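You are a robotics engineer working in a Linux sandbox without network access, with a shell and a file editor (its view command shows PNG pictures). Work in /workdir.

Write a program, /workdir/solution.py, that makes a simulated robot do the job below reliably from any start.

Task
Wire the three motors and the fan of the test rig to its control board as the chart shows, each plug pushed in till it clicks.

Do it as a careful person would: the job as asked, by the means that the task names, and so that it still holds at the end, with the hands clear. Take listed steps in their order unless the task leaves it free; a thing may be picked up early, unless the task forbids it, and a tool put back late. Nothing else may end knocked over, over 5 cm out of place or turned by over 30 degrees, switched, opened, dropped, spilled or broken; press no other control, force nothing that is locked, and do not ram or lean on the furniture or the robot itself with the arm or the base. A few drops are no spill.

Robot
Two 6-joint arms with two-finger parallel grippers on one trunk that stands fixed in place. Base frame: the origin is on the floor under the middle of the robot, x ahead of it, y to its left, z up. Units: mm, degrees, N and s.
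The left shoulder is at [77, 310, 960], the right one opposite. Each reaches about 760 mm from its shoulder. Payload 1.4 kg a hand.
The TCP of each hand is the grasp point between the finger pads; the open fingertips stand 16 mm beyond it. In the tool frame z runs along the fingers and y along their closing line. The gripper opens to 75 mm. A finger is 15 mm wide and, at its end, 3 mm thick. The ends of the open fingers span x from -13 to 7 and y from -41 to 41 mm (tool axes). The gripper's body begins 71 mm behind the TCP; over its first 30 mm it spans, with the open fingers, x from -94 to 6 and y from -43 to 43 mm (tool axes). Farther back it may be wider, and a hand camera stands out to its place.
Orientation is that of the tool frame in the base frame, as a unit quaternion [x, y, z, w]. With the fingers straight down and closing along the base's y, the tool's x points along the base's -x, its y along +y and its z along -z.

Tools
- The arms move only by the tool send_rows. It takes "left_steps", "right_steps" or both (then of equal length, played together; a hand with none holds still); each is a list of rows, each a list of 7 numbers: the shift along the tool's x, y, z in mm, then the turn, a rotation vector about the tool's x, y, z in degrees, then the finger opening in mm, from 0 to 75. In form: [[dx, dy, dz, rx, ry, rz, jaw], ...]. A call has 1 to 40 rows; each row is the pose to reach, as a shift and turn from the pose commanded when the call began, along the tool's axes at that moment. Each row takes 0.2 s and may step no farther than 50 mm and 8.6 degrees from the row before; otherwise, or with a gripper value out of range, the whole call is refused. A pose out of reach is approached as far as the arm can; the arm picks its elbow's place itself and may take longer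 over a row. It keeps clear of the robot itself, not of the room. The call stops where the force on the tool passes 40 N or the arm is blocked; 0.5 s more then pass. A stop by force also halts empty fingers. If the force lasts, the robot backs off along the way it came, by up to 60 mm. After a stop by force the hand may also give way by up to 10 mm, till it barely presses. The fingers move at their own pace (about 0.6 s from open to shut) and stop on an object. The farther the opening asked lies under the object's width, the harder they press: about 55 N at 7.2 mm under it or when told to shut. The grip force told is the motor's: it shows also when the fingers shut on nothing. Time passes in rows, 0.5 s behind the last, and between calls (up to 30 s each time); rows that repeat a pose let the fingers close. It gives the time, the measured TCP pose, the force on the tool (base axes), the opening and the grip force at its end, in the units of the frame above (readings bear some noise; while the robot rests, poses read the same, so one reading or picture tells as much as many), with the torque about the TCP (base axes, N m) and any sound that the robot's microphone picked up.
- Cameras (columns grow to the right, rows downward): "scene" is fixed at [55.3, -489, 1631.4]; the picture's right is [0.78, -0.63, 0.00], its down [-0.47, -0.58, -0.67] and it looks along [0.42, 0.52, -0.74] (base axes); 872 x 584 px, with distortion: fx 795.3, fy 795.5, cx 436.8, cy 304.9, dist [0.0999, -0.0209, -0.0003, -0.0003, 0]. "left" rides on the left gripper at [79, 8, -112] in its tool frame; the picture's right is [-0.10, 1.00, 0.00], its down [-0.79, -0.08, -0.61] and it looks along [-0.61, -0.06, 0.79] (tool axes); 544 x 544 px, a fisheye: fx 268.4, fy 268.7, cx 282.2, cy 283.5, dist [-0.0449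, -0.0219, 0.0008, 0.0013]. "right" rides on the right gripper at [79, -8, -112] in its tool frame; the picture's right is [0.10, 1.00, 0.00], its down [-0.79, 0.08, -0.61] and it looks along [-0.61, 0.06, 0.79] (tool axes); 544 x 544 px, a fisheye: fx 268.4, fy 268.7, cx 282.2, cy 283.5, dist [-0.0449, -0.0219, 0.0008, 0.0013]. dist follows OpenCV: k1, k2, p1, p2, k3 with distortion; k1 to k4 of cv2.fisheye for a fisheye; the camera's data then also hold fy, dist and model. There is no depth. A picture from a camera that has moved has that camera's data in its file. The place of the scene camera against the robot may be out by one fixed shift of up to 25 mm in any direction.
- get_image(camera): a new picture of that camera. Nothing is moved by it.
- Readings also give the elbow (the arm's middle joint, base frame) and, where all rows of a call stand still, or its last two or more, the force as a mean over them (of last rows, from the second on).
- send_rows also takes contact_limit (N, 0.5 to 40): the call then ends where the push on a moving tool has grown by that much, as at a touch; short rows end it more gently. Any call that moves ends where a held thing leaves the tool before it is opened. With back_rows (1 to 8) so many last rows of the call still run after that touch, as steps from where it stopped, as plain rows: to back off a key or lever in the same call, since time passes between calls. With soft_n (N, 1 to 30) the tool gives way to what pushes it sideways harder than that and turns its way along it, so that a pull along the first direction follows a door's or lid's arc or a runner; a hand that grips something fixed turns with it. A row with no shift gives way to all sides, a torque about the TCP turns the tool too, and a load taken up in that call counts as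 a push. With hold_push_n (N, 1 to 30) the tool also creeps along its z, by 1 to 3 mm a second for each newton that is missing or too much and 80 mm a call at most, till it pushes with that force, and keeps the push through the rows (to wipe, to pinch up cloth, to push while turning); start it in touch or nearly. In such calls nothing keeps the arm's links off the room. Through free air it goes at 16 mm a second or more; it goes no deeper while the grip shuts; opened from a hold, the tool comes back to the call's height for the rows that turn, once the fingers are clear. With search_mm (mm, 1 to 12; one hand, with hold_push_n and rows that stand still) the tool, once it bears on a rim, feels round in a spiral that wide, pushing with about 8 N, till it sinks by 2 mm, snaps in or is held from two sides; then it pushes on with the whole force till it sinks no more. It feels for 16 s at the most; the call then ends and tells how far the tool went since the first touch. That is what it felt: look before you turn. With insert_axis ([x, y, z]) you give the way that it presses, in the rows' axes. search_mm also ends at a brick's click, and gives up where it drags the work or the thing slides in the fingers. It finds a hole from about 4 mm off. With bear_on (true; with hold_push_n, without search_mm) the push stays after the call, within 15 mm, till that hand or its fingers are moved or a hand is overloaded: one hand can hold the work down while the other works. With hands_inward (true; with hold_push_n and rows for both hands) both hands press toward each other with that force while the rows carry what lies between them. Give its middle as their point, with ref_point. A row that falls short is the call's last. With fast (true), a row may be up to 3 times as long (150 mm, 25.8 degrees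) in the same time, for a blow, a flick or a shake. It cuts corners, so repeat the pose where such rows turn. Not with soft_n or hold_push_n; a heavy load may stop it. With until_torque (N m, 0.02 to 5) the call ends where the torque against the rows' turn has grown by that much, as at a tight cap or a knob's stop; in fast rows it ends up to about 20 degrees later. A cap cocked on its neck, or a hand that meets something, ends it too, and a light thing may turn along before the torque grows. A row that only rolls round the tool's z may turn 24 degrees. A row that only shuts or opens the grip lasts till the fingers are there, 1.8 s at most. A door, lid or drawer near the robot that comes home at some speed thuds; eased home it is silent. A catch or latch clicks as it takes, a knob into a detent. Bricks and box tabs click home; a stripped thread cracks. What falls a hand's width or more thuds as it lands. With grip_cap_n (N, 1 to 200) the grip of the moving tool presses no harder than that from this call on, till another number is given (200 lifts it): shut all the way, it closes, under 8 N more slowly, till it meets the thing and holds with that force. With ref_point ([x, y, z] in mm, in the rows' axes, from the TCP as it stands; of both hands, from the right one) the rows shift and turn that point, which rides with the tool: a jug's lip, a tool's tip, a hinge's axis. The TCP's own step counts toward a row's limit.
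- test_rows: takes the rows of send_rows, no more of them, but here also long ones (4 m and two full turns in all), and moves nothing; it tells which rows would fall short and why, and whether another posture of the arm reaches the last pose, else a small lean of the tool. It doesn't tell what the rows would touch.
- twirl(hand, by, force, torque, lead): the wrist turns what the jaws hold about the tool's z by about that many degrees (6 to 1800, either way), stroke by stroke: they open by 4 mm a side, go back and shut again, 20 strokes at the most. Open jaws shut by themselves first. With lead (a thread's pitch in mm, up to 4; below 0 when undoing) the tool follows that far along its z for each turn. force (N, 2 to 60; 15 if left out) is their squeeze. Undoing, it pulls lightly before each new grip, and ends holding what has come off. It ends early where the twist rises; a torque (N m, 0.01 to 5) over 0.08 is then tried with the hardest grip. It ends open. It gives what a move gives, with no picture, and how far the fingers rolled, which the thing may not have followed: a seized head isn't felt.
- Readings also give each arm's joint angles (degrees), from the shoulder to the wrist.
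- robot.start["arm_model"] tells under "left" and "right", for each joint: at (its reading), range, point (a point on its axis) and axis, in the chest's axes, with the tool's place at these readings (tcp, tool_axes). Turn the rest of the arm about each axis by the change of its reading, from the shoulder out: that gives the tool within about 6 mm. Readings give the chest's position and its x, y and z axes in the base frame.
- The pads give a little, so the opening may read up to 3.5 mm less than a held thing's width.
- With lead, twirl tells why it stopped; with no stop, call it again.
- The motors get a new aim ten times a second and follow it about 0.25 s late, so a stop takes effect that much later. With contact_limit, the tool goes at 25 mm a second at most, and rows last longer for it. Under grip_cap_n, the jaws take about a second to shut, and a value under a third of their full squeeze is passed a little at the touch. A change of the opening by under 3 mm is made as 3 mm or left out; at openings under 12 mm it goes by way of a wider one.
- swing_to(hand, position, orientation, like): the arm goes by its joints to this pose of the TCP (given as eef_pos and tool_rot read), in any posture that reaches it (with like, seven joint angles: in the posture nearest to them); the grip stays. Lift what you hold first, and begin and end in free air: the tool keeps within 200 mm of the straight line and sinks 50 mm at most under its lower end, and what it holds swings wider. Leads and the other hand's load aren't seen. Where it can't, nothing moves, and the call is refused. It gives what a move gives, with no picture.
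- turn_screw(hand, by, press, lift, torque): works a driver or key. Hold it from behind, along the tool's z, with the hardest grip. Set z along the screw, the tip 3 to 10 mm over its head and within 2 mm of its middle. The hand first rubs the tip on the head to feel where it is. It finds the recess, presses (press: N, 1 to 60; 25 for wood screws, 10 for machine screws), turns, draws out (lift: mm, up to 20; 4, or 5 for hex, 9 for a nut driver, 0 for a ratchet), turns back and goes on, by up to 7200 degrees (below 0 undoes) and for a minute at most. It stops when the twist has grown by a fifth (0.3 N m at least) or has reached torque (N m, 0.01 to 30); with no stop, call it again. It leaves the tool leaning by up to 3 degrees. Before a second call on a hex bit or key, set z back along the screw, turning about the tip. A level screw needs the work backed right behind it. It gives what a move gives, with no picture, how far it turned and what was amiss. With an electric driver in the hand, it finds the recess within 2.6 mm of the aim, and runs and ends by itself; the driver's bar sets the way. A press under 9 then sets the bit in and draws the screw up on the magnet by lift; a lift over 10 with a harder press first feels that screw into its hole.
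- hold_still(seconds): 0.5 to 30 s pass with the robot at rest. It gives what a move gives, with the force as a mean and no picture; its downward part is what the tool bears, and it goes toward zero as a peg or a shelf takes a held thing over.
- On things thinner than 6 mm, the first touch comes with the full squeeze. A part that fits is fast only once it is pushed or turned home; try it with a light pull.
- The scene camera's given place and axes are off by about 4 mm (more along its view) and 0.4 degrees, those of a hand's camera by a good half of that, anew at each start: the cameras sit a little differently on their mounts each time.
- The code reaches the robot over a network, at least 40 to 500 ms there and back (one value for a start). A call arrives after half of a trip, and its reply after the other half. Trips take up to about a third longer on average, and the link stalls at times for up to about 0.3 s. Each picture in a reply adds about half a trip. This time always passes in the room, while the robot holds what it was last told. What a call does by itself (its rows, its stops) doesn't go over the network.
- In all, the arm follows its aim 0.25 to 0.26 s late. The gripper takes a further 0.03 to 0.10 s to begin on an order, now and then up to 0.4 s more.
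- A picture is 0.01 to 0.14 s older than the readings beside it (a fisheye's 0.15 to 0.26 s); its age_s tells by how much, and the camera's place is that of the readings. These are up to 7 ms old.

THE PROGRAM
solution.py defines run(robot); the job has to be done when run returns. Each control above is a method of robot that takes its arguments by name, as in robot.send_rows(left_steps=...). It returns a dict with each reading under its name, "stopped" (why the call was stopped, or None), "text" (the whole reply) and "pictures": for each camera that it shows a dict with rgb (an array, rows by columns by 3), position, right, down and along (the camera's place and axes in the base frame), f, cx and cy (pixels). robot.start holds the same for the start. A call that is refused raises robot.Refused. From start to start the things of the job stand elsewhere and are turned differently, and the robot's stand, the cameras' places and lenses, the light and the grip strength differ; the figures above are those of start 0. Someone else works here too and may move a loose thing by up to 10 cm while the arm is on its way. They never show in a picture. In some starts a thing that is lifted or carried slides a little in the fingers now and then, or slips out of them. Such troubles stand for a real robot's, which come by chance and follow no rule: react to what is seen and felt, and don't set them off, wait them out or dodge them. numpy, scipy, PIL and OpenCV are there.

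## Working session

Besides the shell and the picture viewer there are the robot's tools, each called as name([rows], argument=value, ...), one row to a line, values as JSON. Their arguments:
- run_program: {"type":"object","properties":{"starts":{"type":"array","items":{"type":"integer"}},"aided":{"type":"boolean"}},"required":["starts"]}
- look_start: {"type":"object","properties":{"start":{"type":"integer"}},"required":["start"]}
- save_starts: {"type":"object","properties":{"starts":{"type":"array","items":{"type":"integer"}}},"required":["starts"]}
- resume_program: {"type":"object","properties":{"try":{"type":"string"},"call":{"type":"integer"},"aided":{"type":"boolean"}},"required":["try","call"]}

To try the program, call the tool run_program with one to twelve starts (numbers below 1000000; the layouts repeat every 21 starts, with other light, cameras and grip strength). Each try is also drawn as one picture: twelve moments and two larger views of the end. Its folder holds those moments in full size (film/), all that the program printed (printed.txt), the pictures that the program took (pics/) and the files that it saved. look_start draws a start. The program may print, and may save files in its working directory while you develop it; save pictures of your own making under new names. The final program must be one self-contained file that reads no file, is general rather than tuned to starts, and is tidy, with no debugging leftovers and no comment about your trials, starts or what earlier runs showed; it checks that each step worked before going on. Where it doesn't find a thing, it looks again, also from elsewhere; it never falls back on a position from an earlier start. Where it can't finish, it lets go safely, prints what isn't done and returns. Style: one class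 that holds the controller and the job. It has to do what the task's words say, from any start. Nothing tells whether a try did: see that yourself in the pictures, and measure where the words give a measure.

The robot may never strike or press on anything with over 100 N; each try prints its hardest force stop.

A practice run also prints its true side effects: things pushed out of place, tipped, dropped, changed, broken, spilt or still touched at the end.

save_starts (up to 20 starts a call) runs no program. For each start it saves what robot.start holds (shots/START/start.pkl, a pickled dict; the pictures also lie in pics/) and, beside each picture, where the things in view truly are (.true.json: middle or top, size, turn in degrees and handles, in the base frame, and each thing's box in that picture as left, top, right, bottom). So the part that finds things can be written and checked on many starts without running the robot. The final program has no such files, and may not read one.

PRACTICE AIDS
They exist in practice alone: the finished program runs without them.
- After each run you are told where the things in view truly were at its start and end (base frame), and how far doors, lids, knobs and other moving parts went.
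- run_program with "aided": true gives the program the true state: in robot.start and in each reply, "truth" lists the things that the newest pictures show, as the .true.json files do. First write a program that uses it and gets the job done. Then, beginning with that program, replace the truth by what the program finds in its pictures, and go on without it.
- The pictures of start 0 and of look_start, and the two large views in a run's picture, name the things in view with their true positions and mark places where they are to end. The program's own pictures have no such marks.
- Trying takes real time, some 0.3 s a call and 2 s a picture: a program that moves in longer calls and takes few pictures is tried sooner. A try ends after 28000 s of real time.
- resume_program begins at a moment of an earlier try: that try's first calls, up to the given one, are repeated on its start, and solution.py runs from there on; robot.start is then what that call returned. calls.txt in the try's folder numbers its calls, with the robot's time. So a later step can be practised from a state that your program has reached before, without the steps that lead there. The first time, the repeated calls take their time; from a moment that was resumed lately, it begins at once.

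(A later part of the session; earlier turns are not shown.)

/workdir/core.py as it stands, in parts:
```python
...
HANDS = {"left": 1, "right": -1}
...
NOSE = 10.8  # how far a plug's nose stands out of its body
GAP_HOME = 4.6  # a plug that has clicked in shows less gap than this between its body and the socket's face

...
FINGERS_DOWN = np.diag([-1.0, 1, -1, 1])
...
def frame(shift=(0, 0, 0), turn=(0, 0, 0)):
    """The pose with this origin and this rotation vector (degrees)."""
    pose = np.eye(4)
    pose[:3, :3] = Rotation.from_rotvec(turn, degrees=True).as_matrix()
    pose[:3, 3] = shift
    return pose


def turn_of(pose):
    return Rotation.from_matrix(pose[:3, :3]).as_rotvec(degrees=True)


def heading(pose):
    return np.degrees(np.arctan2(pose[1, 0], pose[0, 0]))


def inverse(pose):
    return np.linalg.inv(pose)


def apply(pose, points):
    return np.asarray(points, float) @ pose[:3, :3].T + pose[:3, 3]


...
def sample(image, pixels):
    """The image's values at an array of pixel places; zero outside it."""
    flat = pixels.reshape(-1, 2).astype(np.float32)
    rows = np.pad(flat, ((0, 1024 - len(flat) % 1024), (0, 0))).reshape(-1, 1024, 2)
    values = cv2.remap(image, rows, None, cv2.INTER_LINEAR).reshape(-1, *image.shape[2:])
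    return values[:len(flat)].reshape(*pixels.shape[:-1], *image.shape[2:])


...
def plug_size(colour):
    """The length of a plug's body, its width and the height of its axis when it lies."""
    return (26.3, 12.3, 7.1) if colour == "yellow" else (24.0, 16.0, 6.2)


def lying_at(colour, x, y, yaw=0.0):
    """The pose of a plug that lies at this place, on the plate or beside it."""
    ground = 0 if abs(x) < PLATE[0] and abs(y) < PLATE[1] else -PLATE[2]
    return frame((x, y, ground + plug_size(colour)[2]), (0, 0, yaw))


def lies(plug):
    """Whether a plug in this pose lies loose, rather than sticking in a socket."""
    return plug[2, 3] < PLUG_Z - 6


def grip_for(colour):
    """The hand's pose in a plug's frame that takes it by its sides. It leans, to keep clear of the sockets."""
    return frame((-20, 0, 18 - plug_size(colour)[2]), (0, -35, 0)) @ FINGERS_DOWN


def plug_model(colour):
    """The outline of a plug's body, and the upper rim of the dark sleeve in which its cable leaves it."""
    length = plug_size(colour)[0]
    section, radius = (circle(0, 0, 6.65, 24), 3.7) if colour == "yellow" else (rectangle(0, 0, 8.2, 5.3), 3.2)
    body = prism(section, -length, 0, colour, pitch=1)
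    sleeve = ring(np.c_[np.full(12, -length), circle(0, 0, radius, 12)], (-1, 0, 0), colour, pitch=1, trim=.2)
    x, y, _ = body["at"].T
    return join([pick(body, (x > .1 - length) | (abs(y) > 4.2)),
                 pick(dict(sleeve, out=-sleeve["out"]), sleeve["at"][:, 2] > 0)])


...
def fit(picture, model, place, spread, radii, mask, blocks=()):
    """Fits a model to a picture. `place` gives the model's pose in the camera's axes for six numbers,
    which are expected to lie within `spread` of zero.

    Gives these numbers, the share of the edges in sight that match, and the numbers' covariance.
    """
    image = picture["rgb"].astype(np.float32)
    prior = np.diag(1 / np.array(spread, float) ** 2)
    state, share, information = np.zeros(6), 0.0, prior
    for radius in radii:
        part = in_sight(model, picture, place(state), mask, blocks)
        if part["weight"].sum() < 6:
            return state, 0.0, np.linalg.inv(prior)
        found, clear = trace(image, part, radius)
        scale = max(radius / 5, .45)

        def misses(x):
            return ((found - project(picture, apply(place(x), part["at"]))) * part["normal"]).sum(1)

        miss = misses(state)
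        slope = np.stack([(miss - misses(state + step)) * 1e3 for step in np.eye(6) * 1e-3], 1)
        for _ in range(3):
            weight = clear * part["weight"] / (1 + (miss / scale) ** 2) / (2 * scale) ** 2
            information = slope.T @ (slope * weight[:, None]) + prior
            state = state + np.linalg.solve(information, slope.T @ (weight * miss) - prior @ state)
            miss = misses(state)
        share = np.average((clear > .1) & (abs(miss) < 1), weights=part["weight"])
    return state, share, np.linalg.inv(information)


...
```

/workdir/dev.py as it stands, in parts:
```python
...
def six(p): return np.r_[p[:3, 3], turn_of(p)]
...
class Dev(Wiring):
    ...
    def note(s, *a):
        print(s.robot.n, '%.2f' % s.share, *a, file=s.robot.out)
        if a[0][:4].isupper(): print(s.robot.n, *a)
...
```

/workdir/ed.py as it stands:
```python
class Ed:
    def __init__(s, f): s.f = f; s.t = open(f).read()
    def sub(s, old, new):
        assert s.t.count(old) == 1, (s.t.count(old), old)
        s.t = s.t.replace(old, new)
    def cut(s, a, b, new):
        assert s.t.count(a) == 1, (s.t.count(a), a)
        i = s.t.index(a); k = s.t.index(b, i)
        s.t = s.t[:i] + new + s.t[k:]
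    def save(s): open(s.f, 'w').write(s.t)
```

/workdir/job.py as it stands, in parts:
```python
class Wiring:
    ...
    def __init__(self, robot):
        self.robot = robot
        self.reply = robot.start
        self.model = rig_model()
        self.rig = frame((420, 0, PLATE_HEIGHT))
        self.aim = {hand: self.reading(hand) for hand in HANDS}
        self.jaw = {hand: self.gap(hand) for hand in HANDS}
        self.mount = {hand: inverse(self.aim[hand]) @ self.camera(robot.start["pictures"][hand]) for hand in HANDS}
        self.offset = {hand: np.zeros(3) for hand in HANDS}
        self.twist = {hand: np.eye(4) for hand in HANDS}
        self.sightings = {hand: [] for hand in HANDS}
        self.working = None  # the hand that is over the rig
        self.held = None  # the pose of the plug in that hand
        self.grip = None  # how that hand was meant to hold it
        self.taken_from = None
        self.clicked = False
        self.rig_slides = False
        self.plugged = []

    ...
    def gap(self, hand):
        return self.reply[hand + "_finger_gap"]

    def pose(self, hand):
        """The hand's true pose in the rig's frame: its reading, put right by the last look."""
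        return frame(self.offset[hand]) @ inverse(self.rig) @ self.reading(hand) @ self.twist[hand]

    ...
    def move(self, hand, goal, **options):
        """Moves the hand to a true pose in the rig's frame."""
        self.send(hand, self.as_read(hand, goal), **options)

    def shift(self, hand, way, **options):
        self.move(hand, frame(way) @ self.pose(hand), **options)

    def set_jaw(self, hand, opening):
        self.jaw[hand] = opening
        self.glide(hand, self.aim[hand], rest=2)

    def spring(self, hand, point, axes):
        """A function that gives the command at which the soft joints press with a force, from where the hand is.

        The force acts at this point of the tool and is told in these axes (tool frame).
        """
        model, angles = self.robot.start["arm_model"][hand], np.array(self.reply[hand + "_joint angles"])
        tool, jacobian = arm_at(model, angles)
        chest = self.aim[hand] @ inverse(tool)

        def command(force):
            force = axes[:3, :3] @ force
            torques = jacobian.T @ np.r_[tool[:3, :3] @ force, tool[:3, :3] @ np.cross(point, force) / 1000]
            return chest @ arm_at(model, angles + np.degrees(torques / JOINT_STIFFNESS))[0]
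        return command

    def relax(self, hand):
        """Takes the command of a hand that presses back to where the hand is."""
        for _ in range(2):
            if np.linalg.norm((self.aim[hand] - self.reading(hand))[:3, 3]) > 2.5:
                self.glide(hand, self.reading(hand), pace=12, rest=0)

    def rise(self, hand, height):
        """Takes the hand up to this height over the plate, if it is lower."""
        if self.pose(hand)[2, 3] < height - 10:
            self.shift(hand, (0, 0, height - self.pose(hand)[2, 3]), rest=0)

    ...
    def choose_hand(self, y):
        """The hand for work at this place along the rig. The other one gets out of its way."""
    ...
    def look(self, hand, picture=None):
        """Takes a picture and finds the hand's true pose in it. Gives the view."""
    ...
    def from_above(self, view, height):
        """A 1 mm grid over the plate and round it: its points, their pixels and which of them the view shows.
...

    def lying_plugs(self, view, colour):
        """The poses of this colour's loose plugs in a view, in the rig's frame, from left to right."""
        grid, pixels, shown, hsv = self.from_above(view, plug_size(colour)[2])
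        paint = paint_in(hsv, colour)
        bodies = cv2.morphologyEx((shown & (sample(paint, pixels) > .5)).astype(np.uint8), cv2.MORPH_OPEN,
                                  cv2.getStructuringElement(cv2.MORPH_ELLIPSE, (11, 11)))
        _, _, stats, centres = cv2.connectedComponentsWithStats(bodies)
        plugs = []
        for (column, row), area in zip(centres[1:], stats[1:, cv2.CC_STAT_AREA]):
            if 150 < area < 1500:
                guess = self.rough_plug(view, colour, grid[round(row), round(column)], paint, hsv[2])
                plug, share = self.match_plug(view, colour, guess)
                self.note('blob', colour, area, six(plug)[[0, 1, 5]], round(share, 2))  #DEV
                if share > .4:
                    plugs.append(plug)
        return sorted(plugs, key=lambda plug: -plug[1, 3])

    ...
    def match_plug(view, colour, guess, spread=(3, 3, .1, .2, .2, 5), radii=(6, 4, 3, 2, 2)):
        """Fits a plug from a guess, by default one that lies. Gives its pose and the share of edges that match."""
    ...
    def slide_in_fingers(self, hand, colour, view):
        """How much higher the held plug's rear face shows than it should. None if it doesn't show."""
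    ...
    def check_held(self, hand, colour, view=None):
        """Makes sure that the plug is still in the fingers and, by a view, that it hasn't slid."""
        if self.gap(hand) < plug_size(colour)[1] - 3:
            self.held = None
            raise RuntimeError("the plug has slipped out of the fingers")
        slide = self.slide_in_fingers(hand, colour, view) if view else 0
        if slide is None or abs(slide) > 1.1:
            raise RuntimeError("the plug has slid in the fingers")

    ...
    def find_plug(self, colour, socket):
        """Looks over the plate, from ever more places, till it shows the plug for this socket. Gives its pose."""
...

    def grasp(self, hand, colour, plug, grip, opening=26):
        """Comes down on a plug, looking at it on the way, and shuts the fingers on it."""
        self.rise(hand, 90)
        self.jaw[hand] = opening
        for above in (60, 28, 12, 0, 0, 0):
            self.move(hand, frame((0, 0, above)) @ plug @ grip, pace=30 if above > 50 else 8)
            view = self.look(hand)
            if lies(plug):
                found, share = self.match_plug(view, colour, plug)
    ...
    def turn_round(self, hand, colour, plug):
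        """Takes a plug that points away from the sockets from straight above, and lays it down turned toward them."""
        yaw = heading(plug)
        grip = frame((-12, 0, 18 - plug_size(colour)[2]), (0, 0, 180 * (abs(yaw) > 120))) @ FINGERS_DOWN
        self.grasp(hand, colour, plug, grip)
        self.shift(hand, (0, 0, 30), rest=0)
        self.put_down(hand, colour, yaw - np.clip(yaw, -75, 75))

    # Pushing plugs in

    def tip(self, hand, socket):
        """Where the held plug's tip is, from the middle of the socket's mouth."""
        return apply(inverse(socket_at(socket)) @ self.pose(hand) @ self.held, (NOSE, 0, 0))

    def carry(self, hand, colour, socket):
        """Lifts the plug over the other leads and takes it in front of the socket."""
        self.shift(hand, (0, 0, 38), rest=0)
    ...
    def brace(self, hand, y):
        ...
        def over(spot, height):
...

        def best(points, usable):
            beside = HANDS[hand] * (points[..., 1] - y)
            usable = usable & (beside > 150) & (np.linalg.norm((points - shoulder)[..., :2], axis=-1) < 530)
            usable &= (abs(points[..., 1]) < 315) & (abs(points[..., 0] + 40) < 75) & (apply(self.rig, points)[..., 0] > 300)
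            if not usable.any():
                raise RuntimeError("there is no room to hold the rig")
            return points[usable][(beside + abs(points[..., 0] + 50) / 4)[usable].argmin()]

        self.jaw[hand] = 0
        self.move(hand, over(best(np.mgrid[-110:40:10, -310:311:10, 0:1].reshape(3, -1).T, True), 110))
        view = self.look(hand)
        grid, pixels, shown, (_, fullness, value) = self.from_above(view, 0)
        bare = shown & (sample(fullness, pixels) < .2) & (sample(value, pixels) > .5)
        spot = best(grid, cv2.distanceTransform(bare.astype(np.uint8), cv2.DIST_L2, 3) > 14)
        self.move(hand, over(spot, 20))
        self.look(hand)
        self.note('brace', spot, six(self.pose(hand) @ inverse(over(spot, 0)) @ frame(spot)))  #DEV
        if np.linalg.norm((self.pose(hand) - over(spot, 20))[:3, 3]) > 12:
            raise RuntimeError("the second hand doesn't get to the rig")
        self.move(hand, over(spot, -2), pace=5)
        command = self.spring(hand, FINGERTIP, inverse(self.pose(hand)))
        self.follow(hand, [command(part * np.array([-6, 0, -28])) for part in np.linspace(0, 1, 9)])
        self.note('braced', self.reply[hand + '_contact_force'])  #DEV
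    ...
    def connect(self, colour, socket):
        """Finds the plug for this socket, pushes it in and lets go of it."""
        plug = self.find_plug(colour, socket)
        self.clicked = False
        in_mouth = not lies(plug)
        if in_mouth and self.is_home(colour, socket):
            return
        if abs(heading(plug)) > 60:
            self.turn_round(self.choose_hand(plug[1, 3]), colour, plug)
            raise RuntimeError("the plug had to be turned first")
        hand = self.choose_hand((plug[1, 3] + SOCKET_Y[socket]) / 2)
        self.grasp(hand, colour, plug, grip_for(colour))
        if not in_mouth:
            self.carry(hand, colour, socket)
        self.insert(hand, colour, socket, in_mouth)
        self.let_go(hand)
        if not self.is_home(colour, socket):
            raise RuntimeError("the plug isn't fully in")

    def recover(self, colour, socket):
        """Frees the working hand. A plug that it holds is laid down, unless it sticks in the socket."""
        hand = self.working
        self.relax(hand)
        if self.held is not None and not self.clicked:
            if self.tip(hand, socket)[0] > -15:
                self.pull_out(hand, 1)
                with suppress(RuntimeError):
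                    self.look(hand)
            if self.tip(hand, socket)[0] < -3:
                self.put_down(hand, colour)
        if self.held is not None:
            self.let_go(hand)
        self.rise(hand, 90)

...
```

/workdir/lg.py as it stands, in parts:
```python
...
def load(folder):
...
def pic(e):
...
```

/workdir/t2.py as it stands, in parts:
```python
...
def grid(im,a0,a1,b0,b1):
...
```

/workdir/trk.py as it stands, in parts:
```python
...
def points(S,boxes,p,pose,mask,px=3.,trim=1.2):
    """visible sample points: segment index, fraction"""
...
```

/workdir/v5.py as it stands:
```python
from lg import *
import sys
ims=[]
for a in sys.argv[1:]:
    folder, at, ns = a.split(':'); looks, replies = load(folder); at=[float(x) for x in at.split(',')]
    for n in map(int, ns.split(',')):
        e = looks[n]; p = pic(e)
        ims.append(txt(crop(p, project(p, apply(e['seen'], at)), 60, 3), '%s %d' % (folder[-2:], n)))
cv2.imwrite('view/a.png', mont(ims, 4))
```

View /workdir/view/a.png

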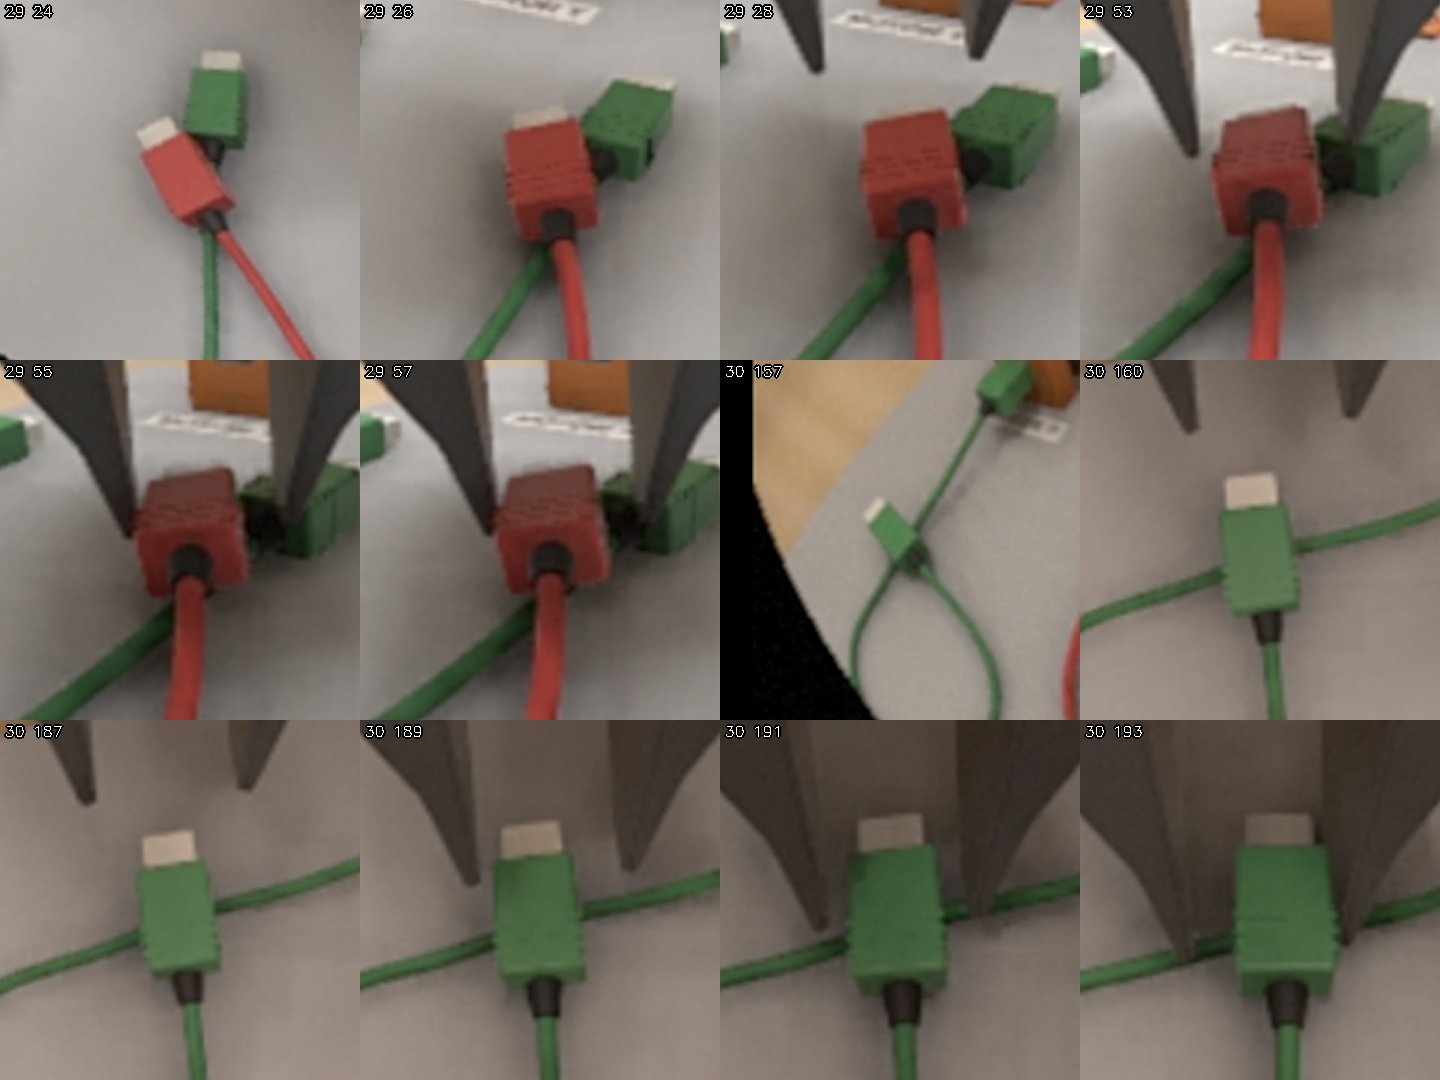

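```bash
cd /workdir && awk '$1>=515 && $1<=545' runs/027_start30/trace.txt | cut -c1-170; python v5.py 027_start30:0,265,8:505,507,511,515,517 027_start30:60,21,20:520,524,528,531 027_start30:40,60,10:594,670,778
```

```text
515 0.67 down 0 0.32 plug [ 12.8 271.4  26.3] err [-3.9  2.4  1.2  0.   0.2 -1.1]
517 0.62 shut 16.3 58.1 [-0.2  0.  -1.9  0.   0.   0. ]
517 0.62 held 16.3 0.5 -1.1 0.41
520 0.84 held 16.3 0.3 -0.2 0.41
522 0.81 held 16.3 1.0 0.2 0.66
522 0.81 near 26 [1.2 2.6 4.3] [ 0.4 -0.8 -0.2] [-0.1, -0.1, 0.5]
524 0.85 held 16.3 1.4 0.2 0.85
524 0.85 near 16 [-1.7 -0.9 -1.2] [ 0.1 -0.1 -0.1] [-0.1, 0.0, 0.6]
526 0.87 held 16.3 0.8 0.2 0.57
526 0.87 near 8 [-0.4  0.7 -1. ] [ 0.2 -0.1 -0.1] [-1.2, -0.3, 0.3]
528 0.89 held 16.3 0.6 0.1 0.57
528 0.89 near 3 [-1.1 -0.4 -0.9] [ 0.2 -0.2 -0. ] [0.7, 0.2, -0.6]
531 0.90 tip [11.3  0.5  4.7] [ 0.6 -1.9 -0.3] [-7.0, 0.0, 0.4] False
531 0.90 MISS [11.3  0.5  4.7]
534 0.84 held 15.9 1.1 0.3 0.71
534 0.84 near 26 [ 5.7 -5.  -0.3] [-0.2 -0.8 -0.4] [0.4, -0.3, -0.3]
536 0.87 held 15.9 0.6 0.2 0.57
536 0.87 near 16 [0.2 2.4 4.1] [ 0.2 -0.5 -0. ] [-0.6, 0.6, -0.5]
538 0.89 held 15.9 0.7 0.1 0.57
538 0.89 near 8 [-1.8  1.4  0.4] [ 0.3 -0.3 -0.3] [-0.3, -0.2, 0.1]
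540 0.89 held 15.9 0.5 -0.0 0.52
540 0.89 near 3 [0.3 1.2 0.6] [ 0.4 -0.5 -0.3] [-0.5, 0.6, -0.3]
543 0.90 tip [11.2 -0.3  8.1] [ 0.5 -2.3 -0.8] [-5.6, 1.2, -1.6] False
543 0.90 MISS [11.2 -0.3  8.1]
```

View /workdir/view/a.png

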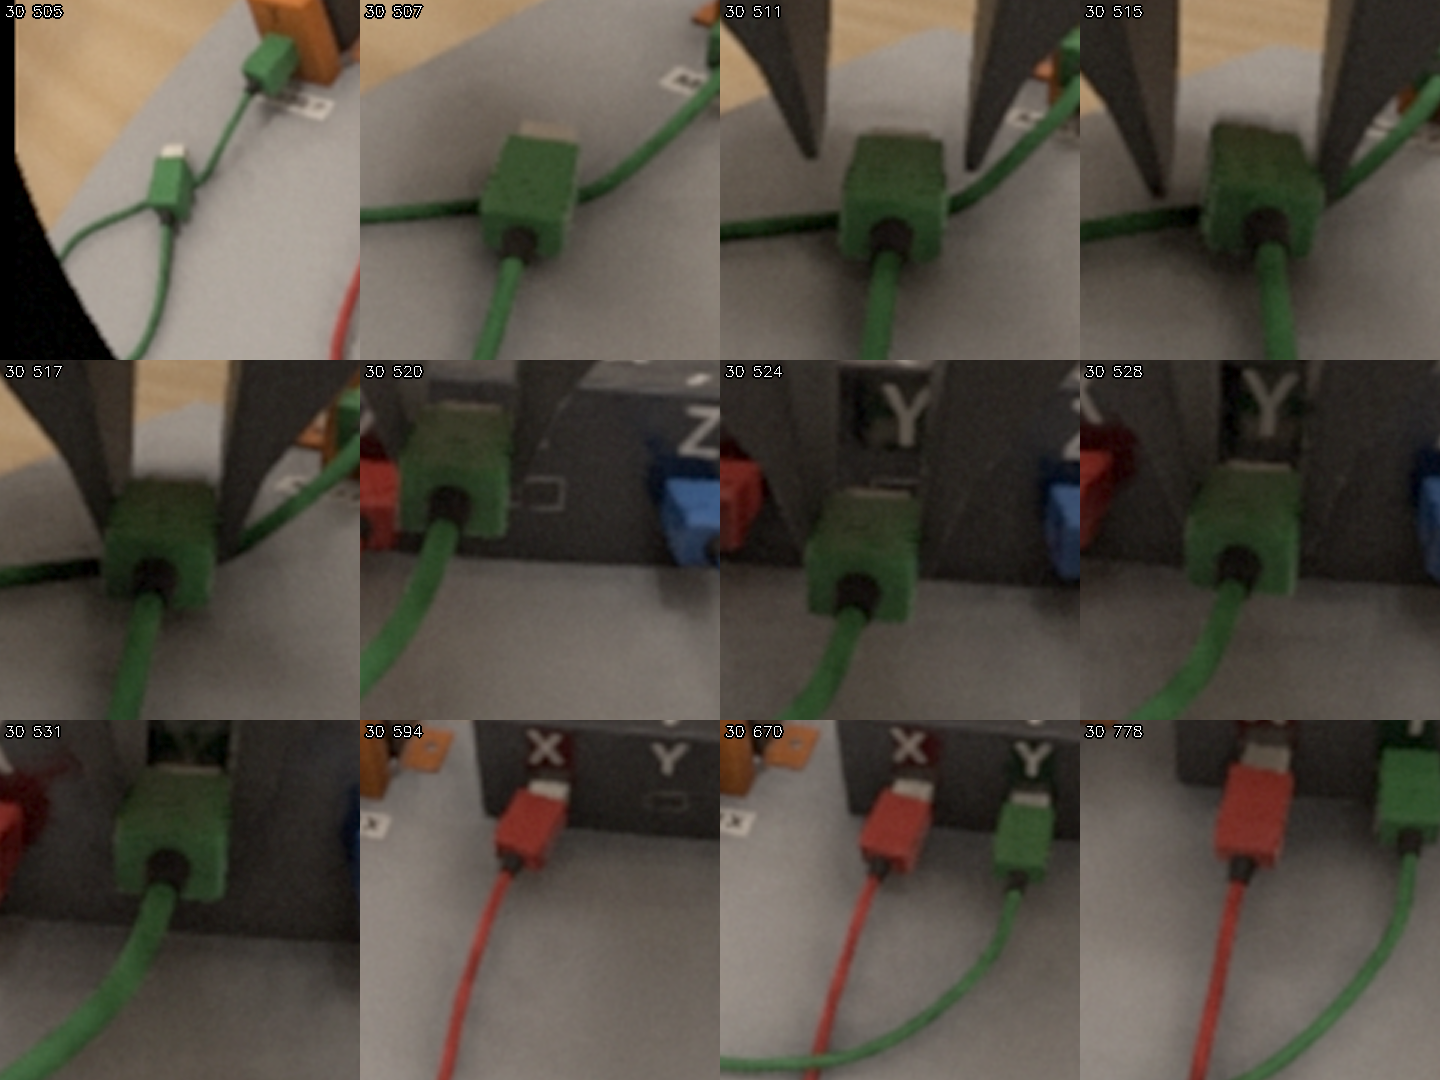

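```bash
cd /workdir && python st.py 026 | grep -i "down share\|held share\|gap\|blob share"; python - <<'E'
import pickle
s=pickle.load(open('shots/3/start.pkl','rb')); print(s['arm_model']['left']['range'])
from ed import Ed
e=Ed('core.py')
e.cut("def grip_for(colour):","def plug_model",'''def grip_for(colour, yaw):
    """The hand's pose in a plug's frame that takes it by its sides.

    It leans, to keep clear of the sockets. A plug that has to be turned first is taken from straight above.
    """
    x, turn = (-20, (0, -35, 0)) if abs(yaw) < ASKEW else (-12, (0, 0, 180 * (abs(yaw) > 130)))
    return frame((x, 0, 18 - plug_size(colour)[2]), turn) @ FINGERS_DOWN


''')
e.sub("""GAP_HOME = 4.6""","""ASKEW = 60  # a plug that points farther away from the sockets than this is turned first (degrees)
GAP_HOME = 4.6""")
e.save()
e=Ed('job.py')
e.sub('''    def lying_plugs(self''','''    def bare_spots(self, view, room):
        """The points of the plate round which the view shows so much free room."""
        grid, pixels, shown, (_, fullness, value) = self.from_above(view, 0)
        bare = shown & (sample(fullness, pixels) < .2) & (sample(value, pixels) > .5)
        return grid[cv2.distanceTransform(bare.astype(np.uint8), cv2.DIST_L2, 3) > room]

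    def lying_plugs(self''')
e.cut("    def grasp(self","    # Pushing plugs in",'''    def reach_for(self, hand, colour, plug, grip):
        """Brings the open fingers down round a plug, looking at it on the way.

        Gives the plug's pose and whether all was as it is with a plug that lies flat and free.
        """
        self.rise(hand, 90)
        self.jaw[hand] = 26
        flat = True
        for above in (60, 28, 12, 0, 0, 0):
            self.move(hand, frame((0, 0, above)) @ plug @ grip, pace=30 if above > 50 else 8)
            view = self.look(hand)
            if lies(plug):
                found, share = self.match_plug(view, colour, plug)
                self.note('down', above, round(share, 2), 'plug', six(found)[[0, 1, 5]], 'err', six(inverse(frame((0, 0, above)) @ found) @ self.pose(hand) @ inverse(grip)))  #DEV
                flat &= share > .6
                if share > .33 and np.linalg.norm((found - plug)[:3, 3]) < 8:
                    plug = found
                elif above > 20:
                    raise RuntimeError("the plug is no longer where it was")
            miss = inverse(plug) @ self.pose(hand) @ inverse(grip)
            if above == 0 and (abs(miss[:3, 3]) < (3, 3, 2)).all() and np.linalg.norm(turn_of(miss)) < 4:
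                return plug, flat
        if np.linalg.norm(miss[:3, 3]) > 9:
            raise RuntimeError("the fingers don't get round the plug")
        return plug, False

    def grasp(self, hand, colour, plug):
        """Takes a plug by its sides and finds how it sits in the fingers."""
        length, width, _ = plug_size(colour)
        askew = abs(heading(plug)) >= ASKEW
        self.grip = grip_for(colour, heading(plug))
        plug, flat = self.reach_for(hand, colour, plug, self.grip)
        self.set_jaw(hand, 0)
        self.held, self.taken_from = inverse(self.grip), plug
        if askew or not flat or abs(self.gap(hand) - width) > 1.5:
            raise RuntimeError("the plug has to be laid straight first")
        view = self.look(hand)
        self.held[[0, 2], 3] = (inverse(self.pose(hand)) @ plug)[[0, 2], 3]
        self.note('shut', self.gap(hand), self.reply[hand + '_grip_force'], six(self.grip @ self.held))  #DEV
        slide = self.slide_in_fingers(hand, colour, view)
        if slide is not None and -2.5 < slide < 4:
            tail = max(slide - .5, 0)  # how far the cable held the plug's rear end off the plate
            self.held = self.held @ frame((0, 0, slide - tail), (0, np.degrees(tail / length), 0))

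    def let_go(self, hand):
        self.relax(hand)
        self.set_jaw(hand, 26)
        self.held = None
        self.shift(hand, (-10, 0, 50))

    def put_down(self, hand, colour):
        """Lays the held plug on a bare spot near to where it came from, turned toward the sockets."""
        low, high = (-60, -290, 0), (15, 290, 0)
        middle = np.clip(apply(self.taken_from, (-10, 0, 0)), low, high)
        self.rise(hand, 75)
        with suppress(RuntimeError):
            spots = self.bare_spots(self.look(hand), 21)
            spots = spots[((spots >= low) & (spots <= high)).all(1) & (np.linalg.norm(spots - middle, axis=1) < 80)]
            if len(spots):
                middle = spots[np.linalg.norm(spots - middle, axis=1).argmin()]
            self.note('lay', len(spots), six(self.taken_from)[[0, 1, 5]], middle)  #DEV
        yaw = heading(self.taken_from)
        spot = lying_at(colour, *middle[:2], yaw - np.clip(yaw, -75, 75)) @ frame((10, 0, 0))
        for above, pace in ((45, 15), (2, 6)):
            self.move(hand, frame((0, 0, above)) @ spot @ self.grip, pace=pace)
        self.let_go(hand)

''')
e.sub("""            self.held = None
            raise RuntimeError("the plug has slipped out of the fingers")""","""            raise RuntimeError("the plug has slipped out of the fingers")""")
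e.cut("        def best(points, usable):","        self.move(hand, over(spot, 20))",'''        def best(points):
            beside = HANDS[hand] * (points[:, 1] - y)
            usable = (beside > 150) & (np.linalg.norm((points - shoulder)[:, :2], axis=1) < 530)
            usable &= (abs(points[:, :2] - (-40, 0)) < (75, 315)).all(1) & (apply(self.rig, points)[:, 0] > 300)
            if not usable.any():
                raise RuntimeError("there is no room to hold the rig")
            return points[usable][(beside + abs(points[:, 0] + 50) / 4)[usable].argmin()]

        self.jaw[hand] = 0
        self.move(hand, over(best(np.mgrid[-110:40:10, -310:311:10, 0:1].reshape(3, -1).T), 110))
        spot = best(self.bare_spots(self.look(hand), 14))
''')
e.sub("""        if abs(heading(plug)) > 60:
            self.turn_round(self.choose_hand(plug[1, 3]), colour, plug)
            raise RuntimeError("the plug had to be turned first")
""","")
e.sub("self.grasp(hand, colour, plug, grip_for(colour))","self.grasp(hand, colour, plug)")
e.sub("if self.held is not None and not self.clicked:","if self.held is not None and self.gap(hand) > 2 and not self.clicked:")
e.sub("""        for _ in range(2):
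            for socket, colour""","""        for _ in range(3):
            for socket, colour""")
e.save()
E
cat > askew.py <<'E'

# ---- fault injection: plugs laid down askew and elsewhere ----
_Dev = Dev
class Dev(_Dev):
    done = set(); rng = None
    def connect(s, colour, socket):
        if s.rng is None: s.rng = np.random.default_rng(int(abs(s.robot.start['left_eef_pos'][0]) * 1000))
        if socket not in s.done and socket in ('motor X', 'board Y', 'motor Z', 'board FAN'):
            s.done.add(socket)
            plug = s.find_plug(colour, socket); s.clicked = False
            hand = s.choose_hand(plug[1, 3])
            grip = grip_for(colour, 90)
            plug, _ = s.reach_for(hand, colour, plug, grip); s.set_jaw(hand, 0)
            s.shift(hand, (0, 0, 30), rest=0)
            way = s.rng.choice([-1, 1]); yaw = way * s.rng.uniform(70, 120)
            x, y = np.clip(plug[:2, 3] + (s.rng.uniform(-60, 0), way * s.rng.uniform(30, 80)), (-50, -300), (30, 300))
            s.note('ASKEW', socket, round(x), round(y), round(yaw))
            for above, pace in ((30, 15), (2, 5)):
                s.move(hand, frame((0, 0, above)) @ lying_at(colour, x, y, yaw) @ grip, pace=pace)
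            s.let_go(hand)
        _Dev.connect(s, colour, socket)
E
cat core.py job.py dev.py askew.py > solution.py; python -m pyflakes solution.py 2>&1 | head
```

```text
blob share    n=82 med 0.90 worst ['0.56 26:195', '0.58 26:331', '0.59 26:263', '0.60 27:361', '0.65 24:405']
down share    n=233 med 0.96 worst ['0.64 27:363', '0.65 24:238', '0.65 26:358', '0.69 27:365', '0.71 24:236']
gap           n=58 med -0.10 worst ['-0.70 27:353', '-0.60 25:351', '-0.60 25:369', '-0.50 27:371', '-0.30 24:90']
held share    n=224 med 0.86 worst ['0.47 24:243', '0.51 24:264', '0.54 24:152', '0.54 24:163', '0.55 27:326']
[[-148.0, 173.0], [-88.0, 118.0], [0.0, 0.0], [2.0, 175.0], [-88.0, 88.0], [2.0, 178.0], [-118.0, 118.0]]
python3.13: No module named pyflakes
```

run_program(starts=[29,30,31,32])

```text
start 29: the program ran to its end; ended at 1561 s after 1116 calls; force stops 2, the hardest at 44 N; side effects: none; picture: runs/028_start29/film.png
truly, at the start (base frame, mm): green lead middle [379.0, 286.0, 757.0]; green plug middle [476.0, 337.0, 760.0], turned -90.0 degrees; green plug middle [476.0, 237.0, 760.0], turned -90.0 degrees; red lead middle [380.0, 131.0, 757.0]; red plug middle [477.0, 182.0, 760.0], turned -90.0 degrees; red plug middle [477.0, 82.0, 760.0], turned -90.0 degrees; blue lead middle [382.0, -24.0, 757.0]; blue plug middle [478.0, 27.0, 760.0], turned -90.0 degrees; blue plug middle [479.0, -73.0, 760.0], turned -90.0 degrees; fan lead middle [422.0, -208.0, 756.0]; yellow plug middle [479.0, -149.0, 761.0], turned -90.0 degrees
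truly, at the end (base frame, mm): green lead middle [283.0, 153.0, 768.0]; green plug middle [314.0, 288.0, 776.0], turned -64.0 degrees; green plug middle [400.0, 82.0, 776.0], turned -69.0 degrees; red lead middle [287.0, 132.0, 762.0]; red plug middle [372.0, 170.0, 762.0], turned -71.0 degrees; red plug middle [384.0, 121.0, 776.0], turned -69.0 degrees; blue lead middle [353.0, -51.0, 764.0]; blue plug middle [417.0, 43.0, 776.0], turned -65.0 degrees; blue plug middle [466.0, -76.0, 776.0], turned -69.0 degrees; fan lead middle [395.0, -129.0, 760.0]; yellow plug middle [433.0, 4.0, 776.0], turned -67.0 degrees; test rig middle [342.0, 34.0, 782.0], turned -67.0 degrees
16 ASKEW motor X 0 200 73
motor X: the plug has to be laid straight first
168 ASKEW board Y 6 117 -118
board Y: no loose green plug is in sight
board Y: no loose green plug is in sight
board Y: no loose green plug is in sight
board Y: no loose green plug is in sight
board Y: no loose green plug is in sight
board Y: no loose green plug is in sight
board Y: no loose green plug is in sight
board Y: no loose green plug is in sight
358 ASKEW motor Z 19 -75 97
428 ASKEW board FAN -8 -239 -98
board FAN: the plug has to be laid straight first
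motor X: the plug doesn't click
motor X: the plug doesn't click
670 !! stopped in row 9 (left hand): the force on the tool passed its limit at 42 N (the readings
motor X: the plug doesn't click
motor X: the plug doesn't click
motor X: the plug doesn't click
motor X: the plug doesn't click
motor X: the plug has to be laid straight first
motor X: the fingers don't get round the plug
897 !! stopped in row 5 (left hand): the force on the tool passed its limit at 44 N (the readings
motor X: the fingers don't get round the plug
motor X: the fingers don't get round the plug
motor X: the fingers don't get round the plug
motor X: the fingers don't get round the plug
motor X: the fingers don't get round the plug
motor X: the fingers don't get round the plug
motor X: the fingers don't get round the plug
motor X: the fingers don't get round the plug
Not plugged in: motor X
18 16 16 14 14! 16b 14b 30b! 32b! 32b! 30b! 32b! 30b! 18b

start 30: the program ran to its end; ended at 1048 s after 788 calls; force stops 0; side effects: none; picture: runs/028_start30/film.png
truly, at the start (base frame, mm): green lead middle [327.0, 85.0, 757.0]; green plug middle [422.0, 137.0, 760.0], turned -89.0 degrees; green plug middle [425.0, 37.0, 760.0], turned -89.0 degrees; red lead middle [331.0, -71.0, 757.0]; red plug middle [426.0, -18.0, 760.0], turned -89.0 degrees; red plug middle [429.0, -118.0, 760.0], turned -89.0 degrees; blue lead middle [335.0, -225.0, 757.0]; blue plug middle [430.0, -173.0, 760.0], turned -89.0 degrees; blue plug middle [433.0, -273.0, 760.0], turned -89.0 degrees; fan lead middle [378.0, -409.0, 756.0]; yellow plug middle [435.0, -348.0, 761.0], turned -89.0 degrees; test rig middle [417.0, -148.0, 782.0], turned -89.0 degrees; wiring chart middle [700.0,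 -176.0, 873.0], turned -91.0 degrees
truly, at the end (base frame, mm): green lead middle [372.0, 68.0, 759.0]; green plug middle [491.0, 98.0, 775.0], turned -90.0 degrees; green plug middle [403.0, 91.0, 765.0], turned -16.0 degrees; red lead middle [396.0, -41.0, 764.0]; red plug middle [492.0, 3.0, 776.0], turned -90.0 degrees; red plug middle [493.0, -84.0, 776.0], turned -88.0 degrees; blue lead middle [401.0, -231.0, 764.0]; blue plug middle [494.0, -168.0, 776.0], turned -89.0 degrees; blue plug middle [496.0, -297.0, 776.0], turned -90.0 degrees; fan lead middle [409.0, -321.0, 760.0]; yellow plug middle [494.0, -210.0, 776.0], turned -89.0 degrees; test rig middle [421.0, -148.0, 782.0], turned -89.0 degrees; wiring chart middle [700.0, -176.0, 873.0], turned -91.0 degrees
18 ASKEW motor X -17 81 -84
motor X: the plug has to be laid straight first
172 ASKEW board Y -19 251 72
board Y: the fingers don't get round the plug
board Y: the fingers don't get round the plug
board Y: the fingers don't get round the plug
board Y: the fingers don't get round the plug
board Y: the fingers don't get round the plug
board Y: the fingers don't get round the plug
board Y: the fingers don't get round the plug
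board Y: the fingers don't get round the plug
355 ASKEW motor Z -1 -83 79
411 ASKEW board FAN 8 -261 -118
board FAN: the plug has to be laid straight first
board Y: the fingers don't get round the plug
board Y: the fingers don't get round the plug
board Y: the fingers don't get round the plug
board Y: the fingers don't get round the plug
board Y: the fingers don't get round the plug
board Y: the fingers don't get round the plug
board Y: the fingers don't get round the plug
board Y: the fingers don't get round the plug
board Y: the fingers don't get round the plug
board Y: the fingers don't get round the plug
board Y: the fingers don't get round the plug
board Y: the fingers don't get round the plug
board Y: the fingers don't get round the plug
board Y: the fingers don't get round the plug
board Y: the fingers don't get round the plug
board Y: the fingers don't get round the plug
Not plugged in: board Y
16 18 20 16 22 18

start 31: the program ran to its end; ended at 738 s after 521 calls; force stops 0; side effects: none; picture: runs/028_start31/film.png
truly, at the start (base frame, mm): green lead middle [336.0, 45.0, 757.0]; green plug middle [435.0, 92.0, 760.0], turned -92.0 degrees; green plug middle [431.0, -8.0, 760.0], turned -92.0 degrees; red lead middle [331.0, -110.0, 757.0]; red plug middle [430.0, -63.0, 760.0], turned -92.0 degrees; red plug middle [427.0, -163.0, 760.0], turned -92.0 degrees; blue lead middle [327.0, -264.0, 757.0]; blue plug middle [425.0, -218.0, 760.0], turned -92.0 degrees; blue plug middle [422.0, -318.0, 760.0], turned -92.0 degrees; fan lead middle [360.0, -450.0, 756.0]; yellow plug middle [420.0, -393.0, 761.0], turned -92.0 degrees
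truly, at the end (base frame, mm): green lead middle [370.0, 37.0, 762.0]; green plug middle [493.0, 51.0, 776.0], turned -93.0 degrees; green plug middle [425.0, -39.0, 773.0], turned -108.0 degrees; red lead middle [393.0, -81.0, 763.0]; red plug middle [490.0, -45.0, 775.0], turned -92.0 degrees; red plug middle [488.0, -132.0, 776.0], turned -92.0 degrees; blue lead middle [389.0, -271.0, 764.0]; blue plug middle [485.0, -215.0, 776.0], turned -92.0 degrees; blue plug middle [481.0, -345.0, 776.0], turned -92.0 degrees; fan lead middle [393.0, -364.0, 760.0]; yellow plug middle [484.0, -258.0, 776.0], turned -92.0 degrees; test rig middle [413.0, -192.0, 782.0], turned -92.0 degrees; wiring chart middle [690.0, -230.0, 873.0], turned -90.0 degrees
16 ASKEW motor X 8 167 107
144 ASKEW board Y -12 154 -108
board Y: the plug is no longer where it was
board Y: the plug is no longer where it was
board Y: the plug is no longer where it was
board Y: the plug is no longer where it was
board Y: the plug is no longer where it was
board Y: the plug is no longer where it was
board Y: the plug is no longer where it was
board Y: the plug is no longer where it was
248 ASKEW motor Z -33 -90 89
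302 ASKEW board FAN 18 -246 -111
board FAN: the plug has to be laid straight first
board Y: the plug is no longer where it was
board Y: the plug is no longer where it was
board Y: the plug is no longer where it was
board Y: the plug is no longer where it was
board Y: the plug is no longer where it was
board Y: the plug is no longer where it was
board Y: the plug is no longer where it was
board Y: the plug is no longer where it was
board Y: the plug is no longer where it was
board Y: the plug is no longer where it was
board Y: the plug is no longer where it was
board Y: the plug is no longer where it was
board Y: the plug is no longer where it was
board Y: the plug is no longer where it was
board Y: the plug is no longer where it was
board Y: the plug is no longer where it was
Not plugged in: board Y
14 18 16 22 20 18

start 32: the program ran to its end; ended at 654 s after 478 calls; force stops 0; side effects: none; picture: runs/028_start32/film.png
truly, at the start (base frame, mm): green lead middle [339.0, 239.0, 757.0]; green plug middle [435.0, 291.0, 760.0], turned -89.0 degrees; green plug middle [437.0, 191.0, 760.0], turned -89.0 degrees; red lead middle [342.0, 84.0, 757.0]; red plug middle [438.0, 136.0, 760.0], turned -89.0 degrees; red plug middle [440.0, 36.0, 760.0], turned -89.0 degrees; blue lead middle [345.0, -71.0, 757.0]; blue plug middle [440.0, -19.0, 760.0], turned -89.0 degrees; blue plug middle [442.0, -119.0, 760.0], turned -89.0 degrees; fan lead middle [386.0, -255.0, 756.0]; yellow plug middle [444.0, -194.0, 761.0], turned -89.0 degrees
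truly, at the end (base frame, mm): green lead middle [390.0, 214.0, 762.0]; green plug middle [496.0, 251.0, 775.0], turned -89.0 degrees; green plug middle [424.0, 253.0, 771.0], turned -12.0 degrees; red lead middle [402.0, 115.0, 764.0]; red plug middle [498.0, 157.0, 776.0], turned -89.0 degrees; red plug middle [499.0, 70.0, 776.0], turned -89.0 degrees; blue lead middle [407.0, -79.0, 764.0]; blue plug middle [500.0, -15.0, 776.0], turned -88.0 degrees; blue plug middle [503.0, -143.0, 776.0], turned -89.0 degrees; fan lead middle [416.0, -165.0, 760.0]; yellow plug middle [501.0, -56.0, 776.0], turned -89.0 degrees; test rig middle [427.0, 5.0, 782.0], turned -89.0 degrees
16 ASKEW motor X 18 187 88
142 ASKEW board Y 3 254 77
board Y: the plug is no longer where it was
board Y: the plug is no longer where it was
board Y: the plug is no longer where it was
board Y: the plug is no longer where it was
board Y: the plug is no longer where it was
board Y: the plug is no longer where it was
board Y: the plug is no longer where it was
board Y: the plug is no longer where it was
232 ASKEW motor Z 1 -73 101
285 ASKEW board FAN -36 -158 98
board FAN: the plug has to be laid straight first
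board Y: the plug is no longer where it was
board Y: the plug is no longer where it was
board Y: the plug is no longer where it was
board Y: the plug is no longer where it was
board Y: the plug is no longer where it was
board Y: the plug is no longer where it was
board Y: the plug is no longer where it was
board Y: the plug is no longer where it was
board Y: the plug is no longer where it was
board Y: the plug is no longer where it was
board Y: the plug is no longer where it was
board Y: the plug is no longer where it was
board Y: the plug is no longer where it was
board Y: the plug is no longer where it was
board Y: the plug is no longer where it was
board Y: the plug is no longer where it was
Not plugged in: board Y
16 18 16 18 16 12
```

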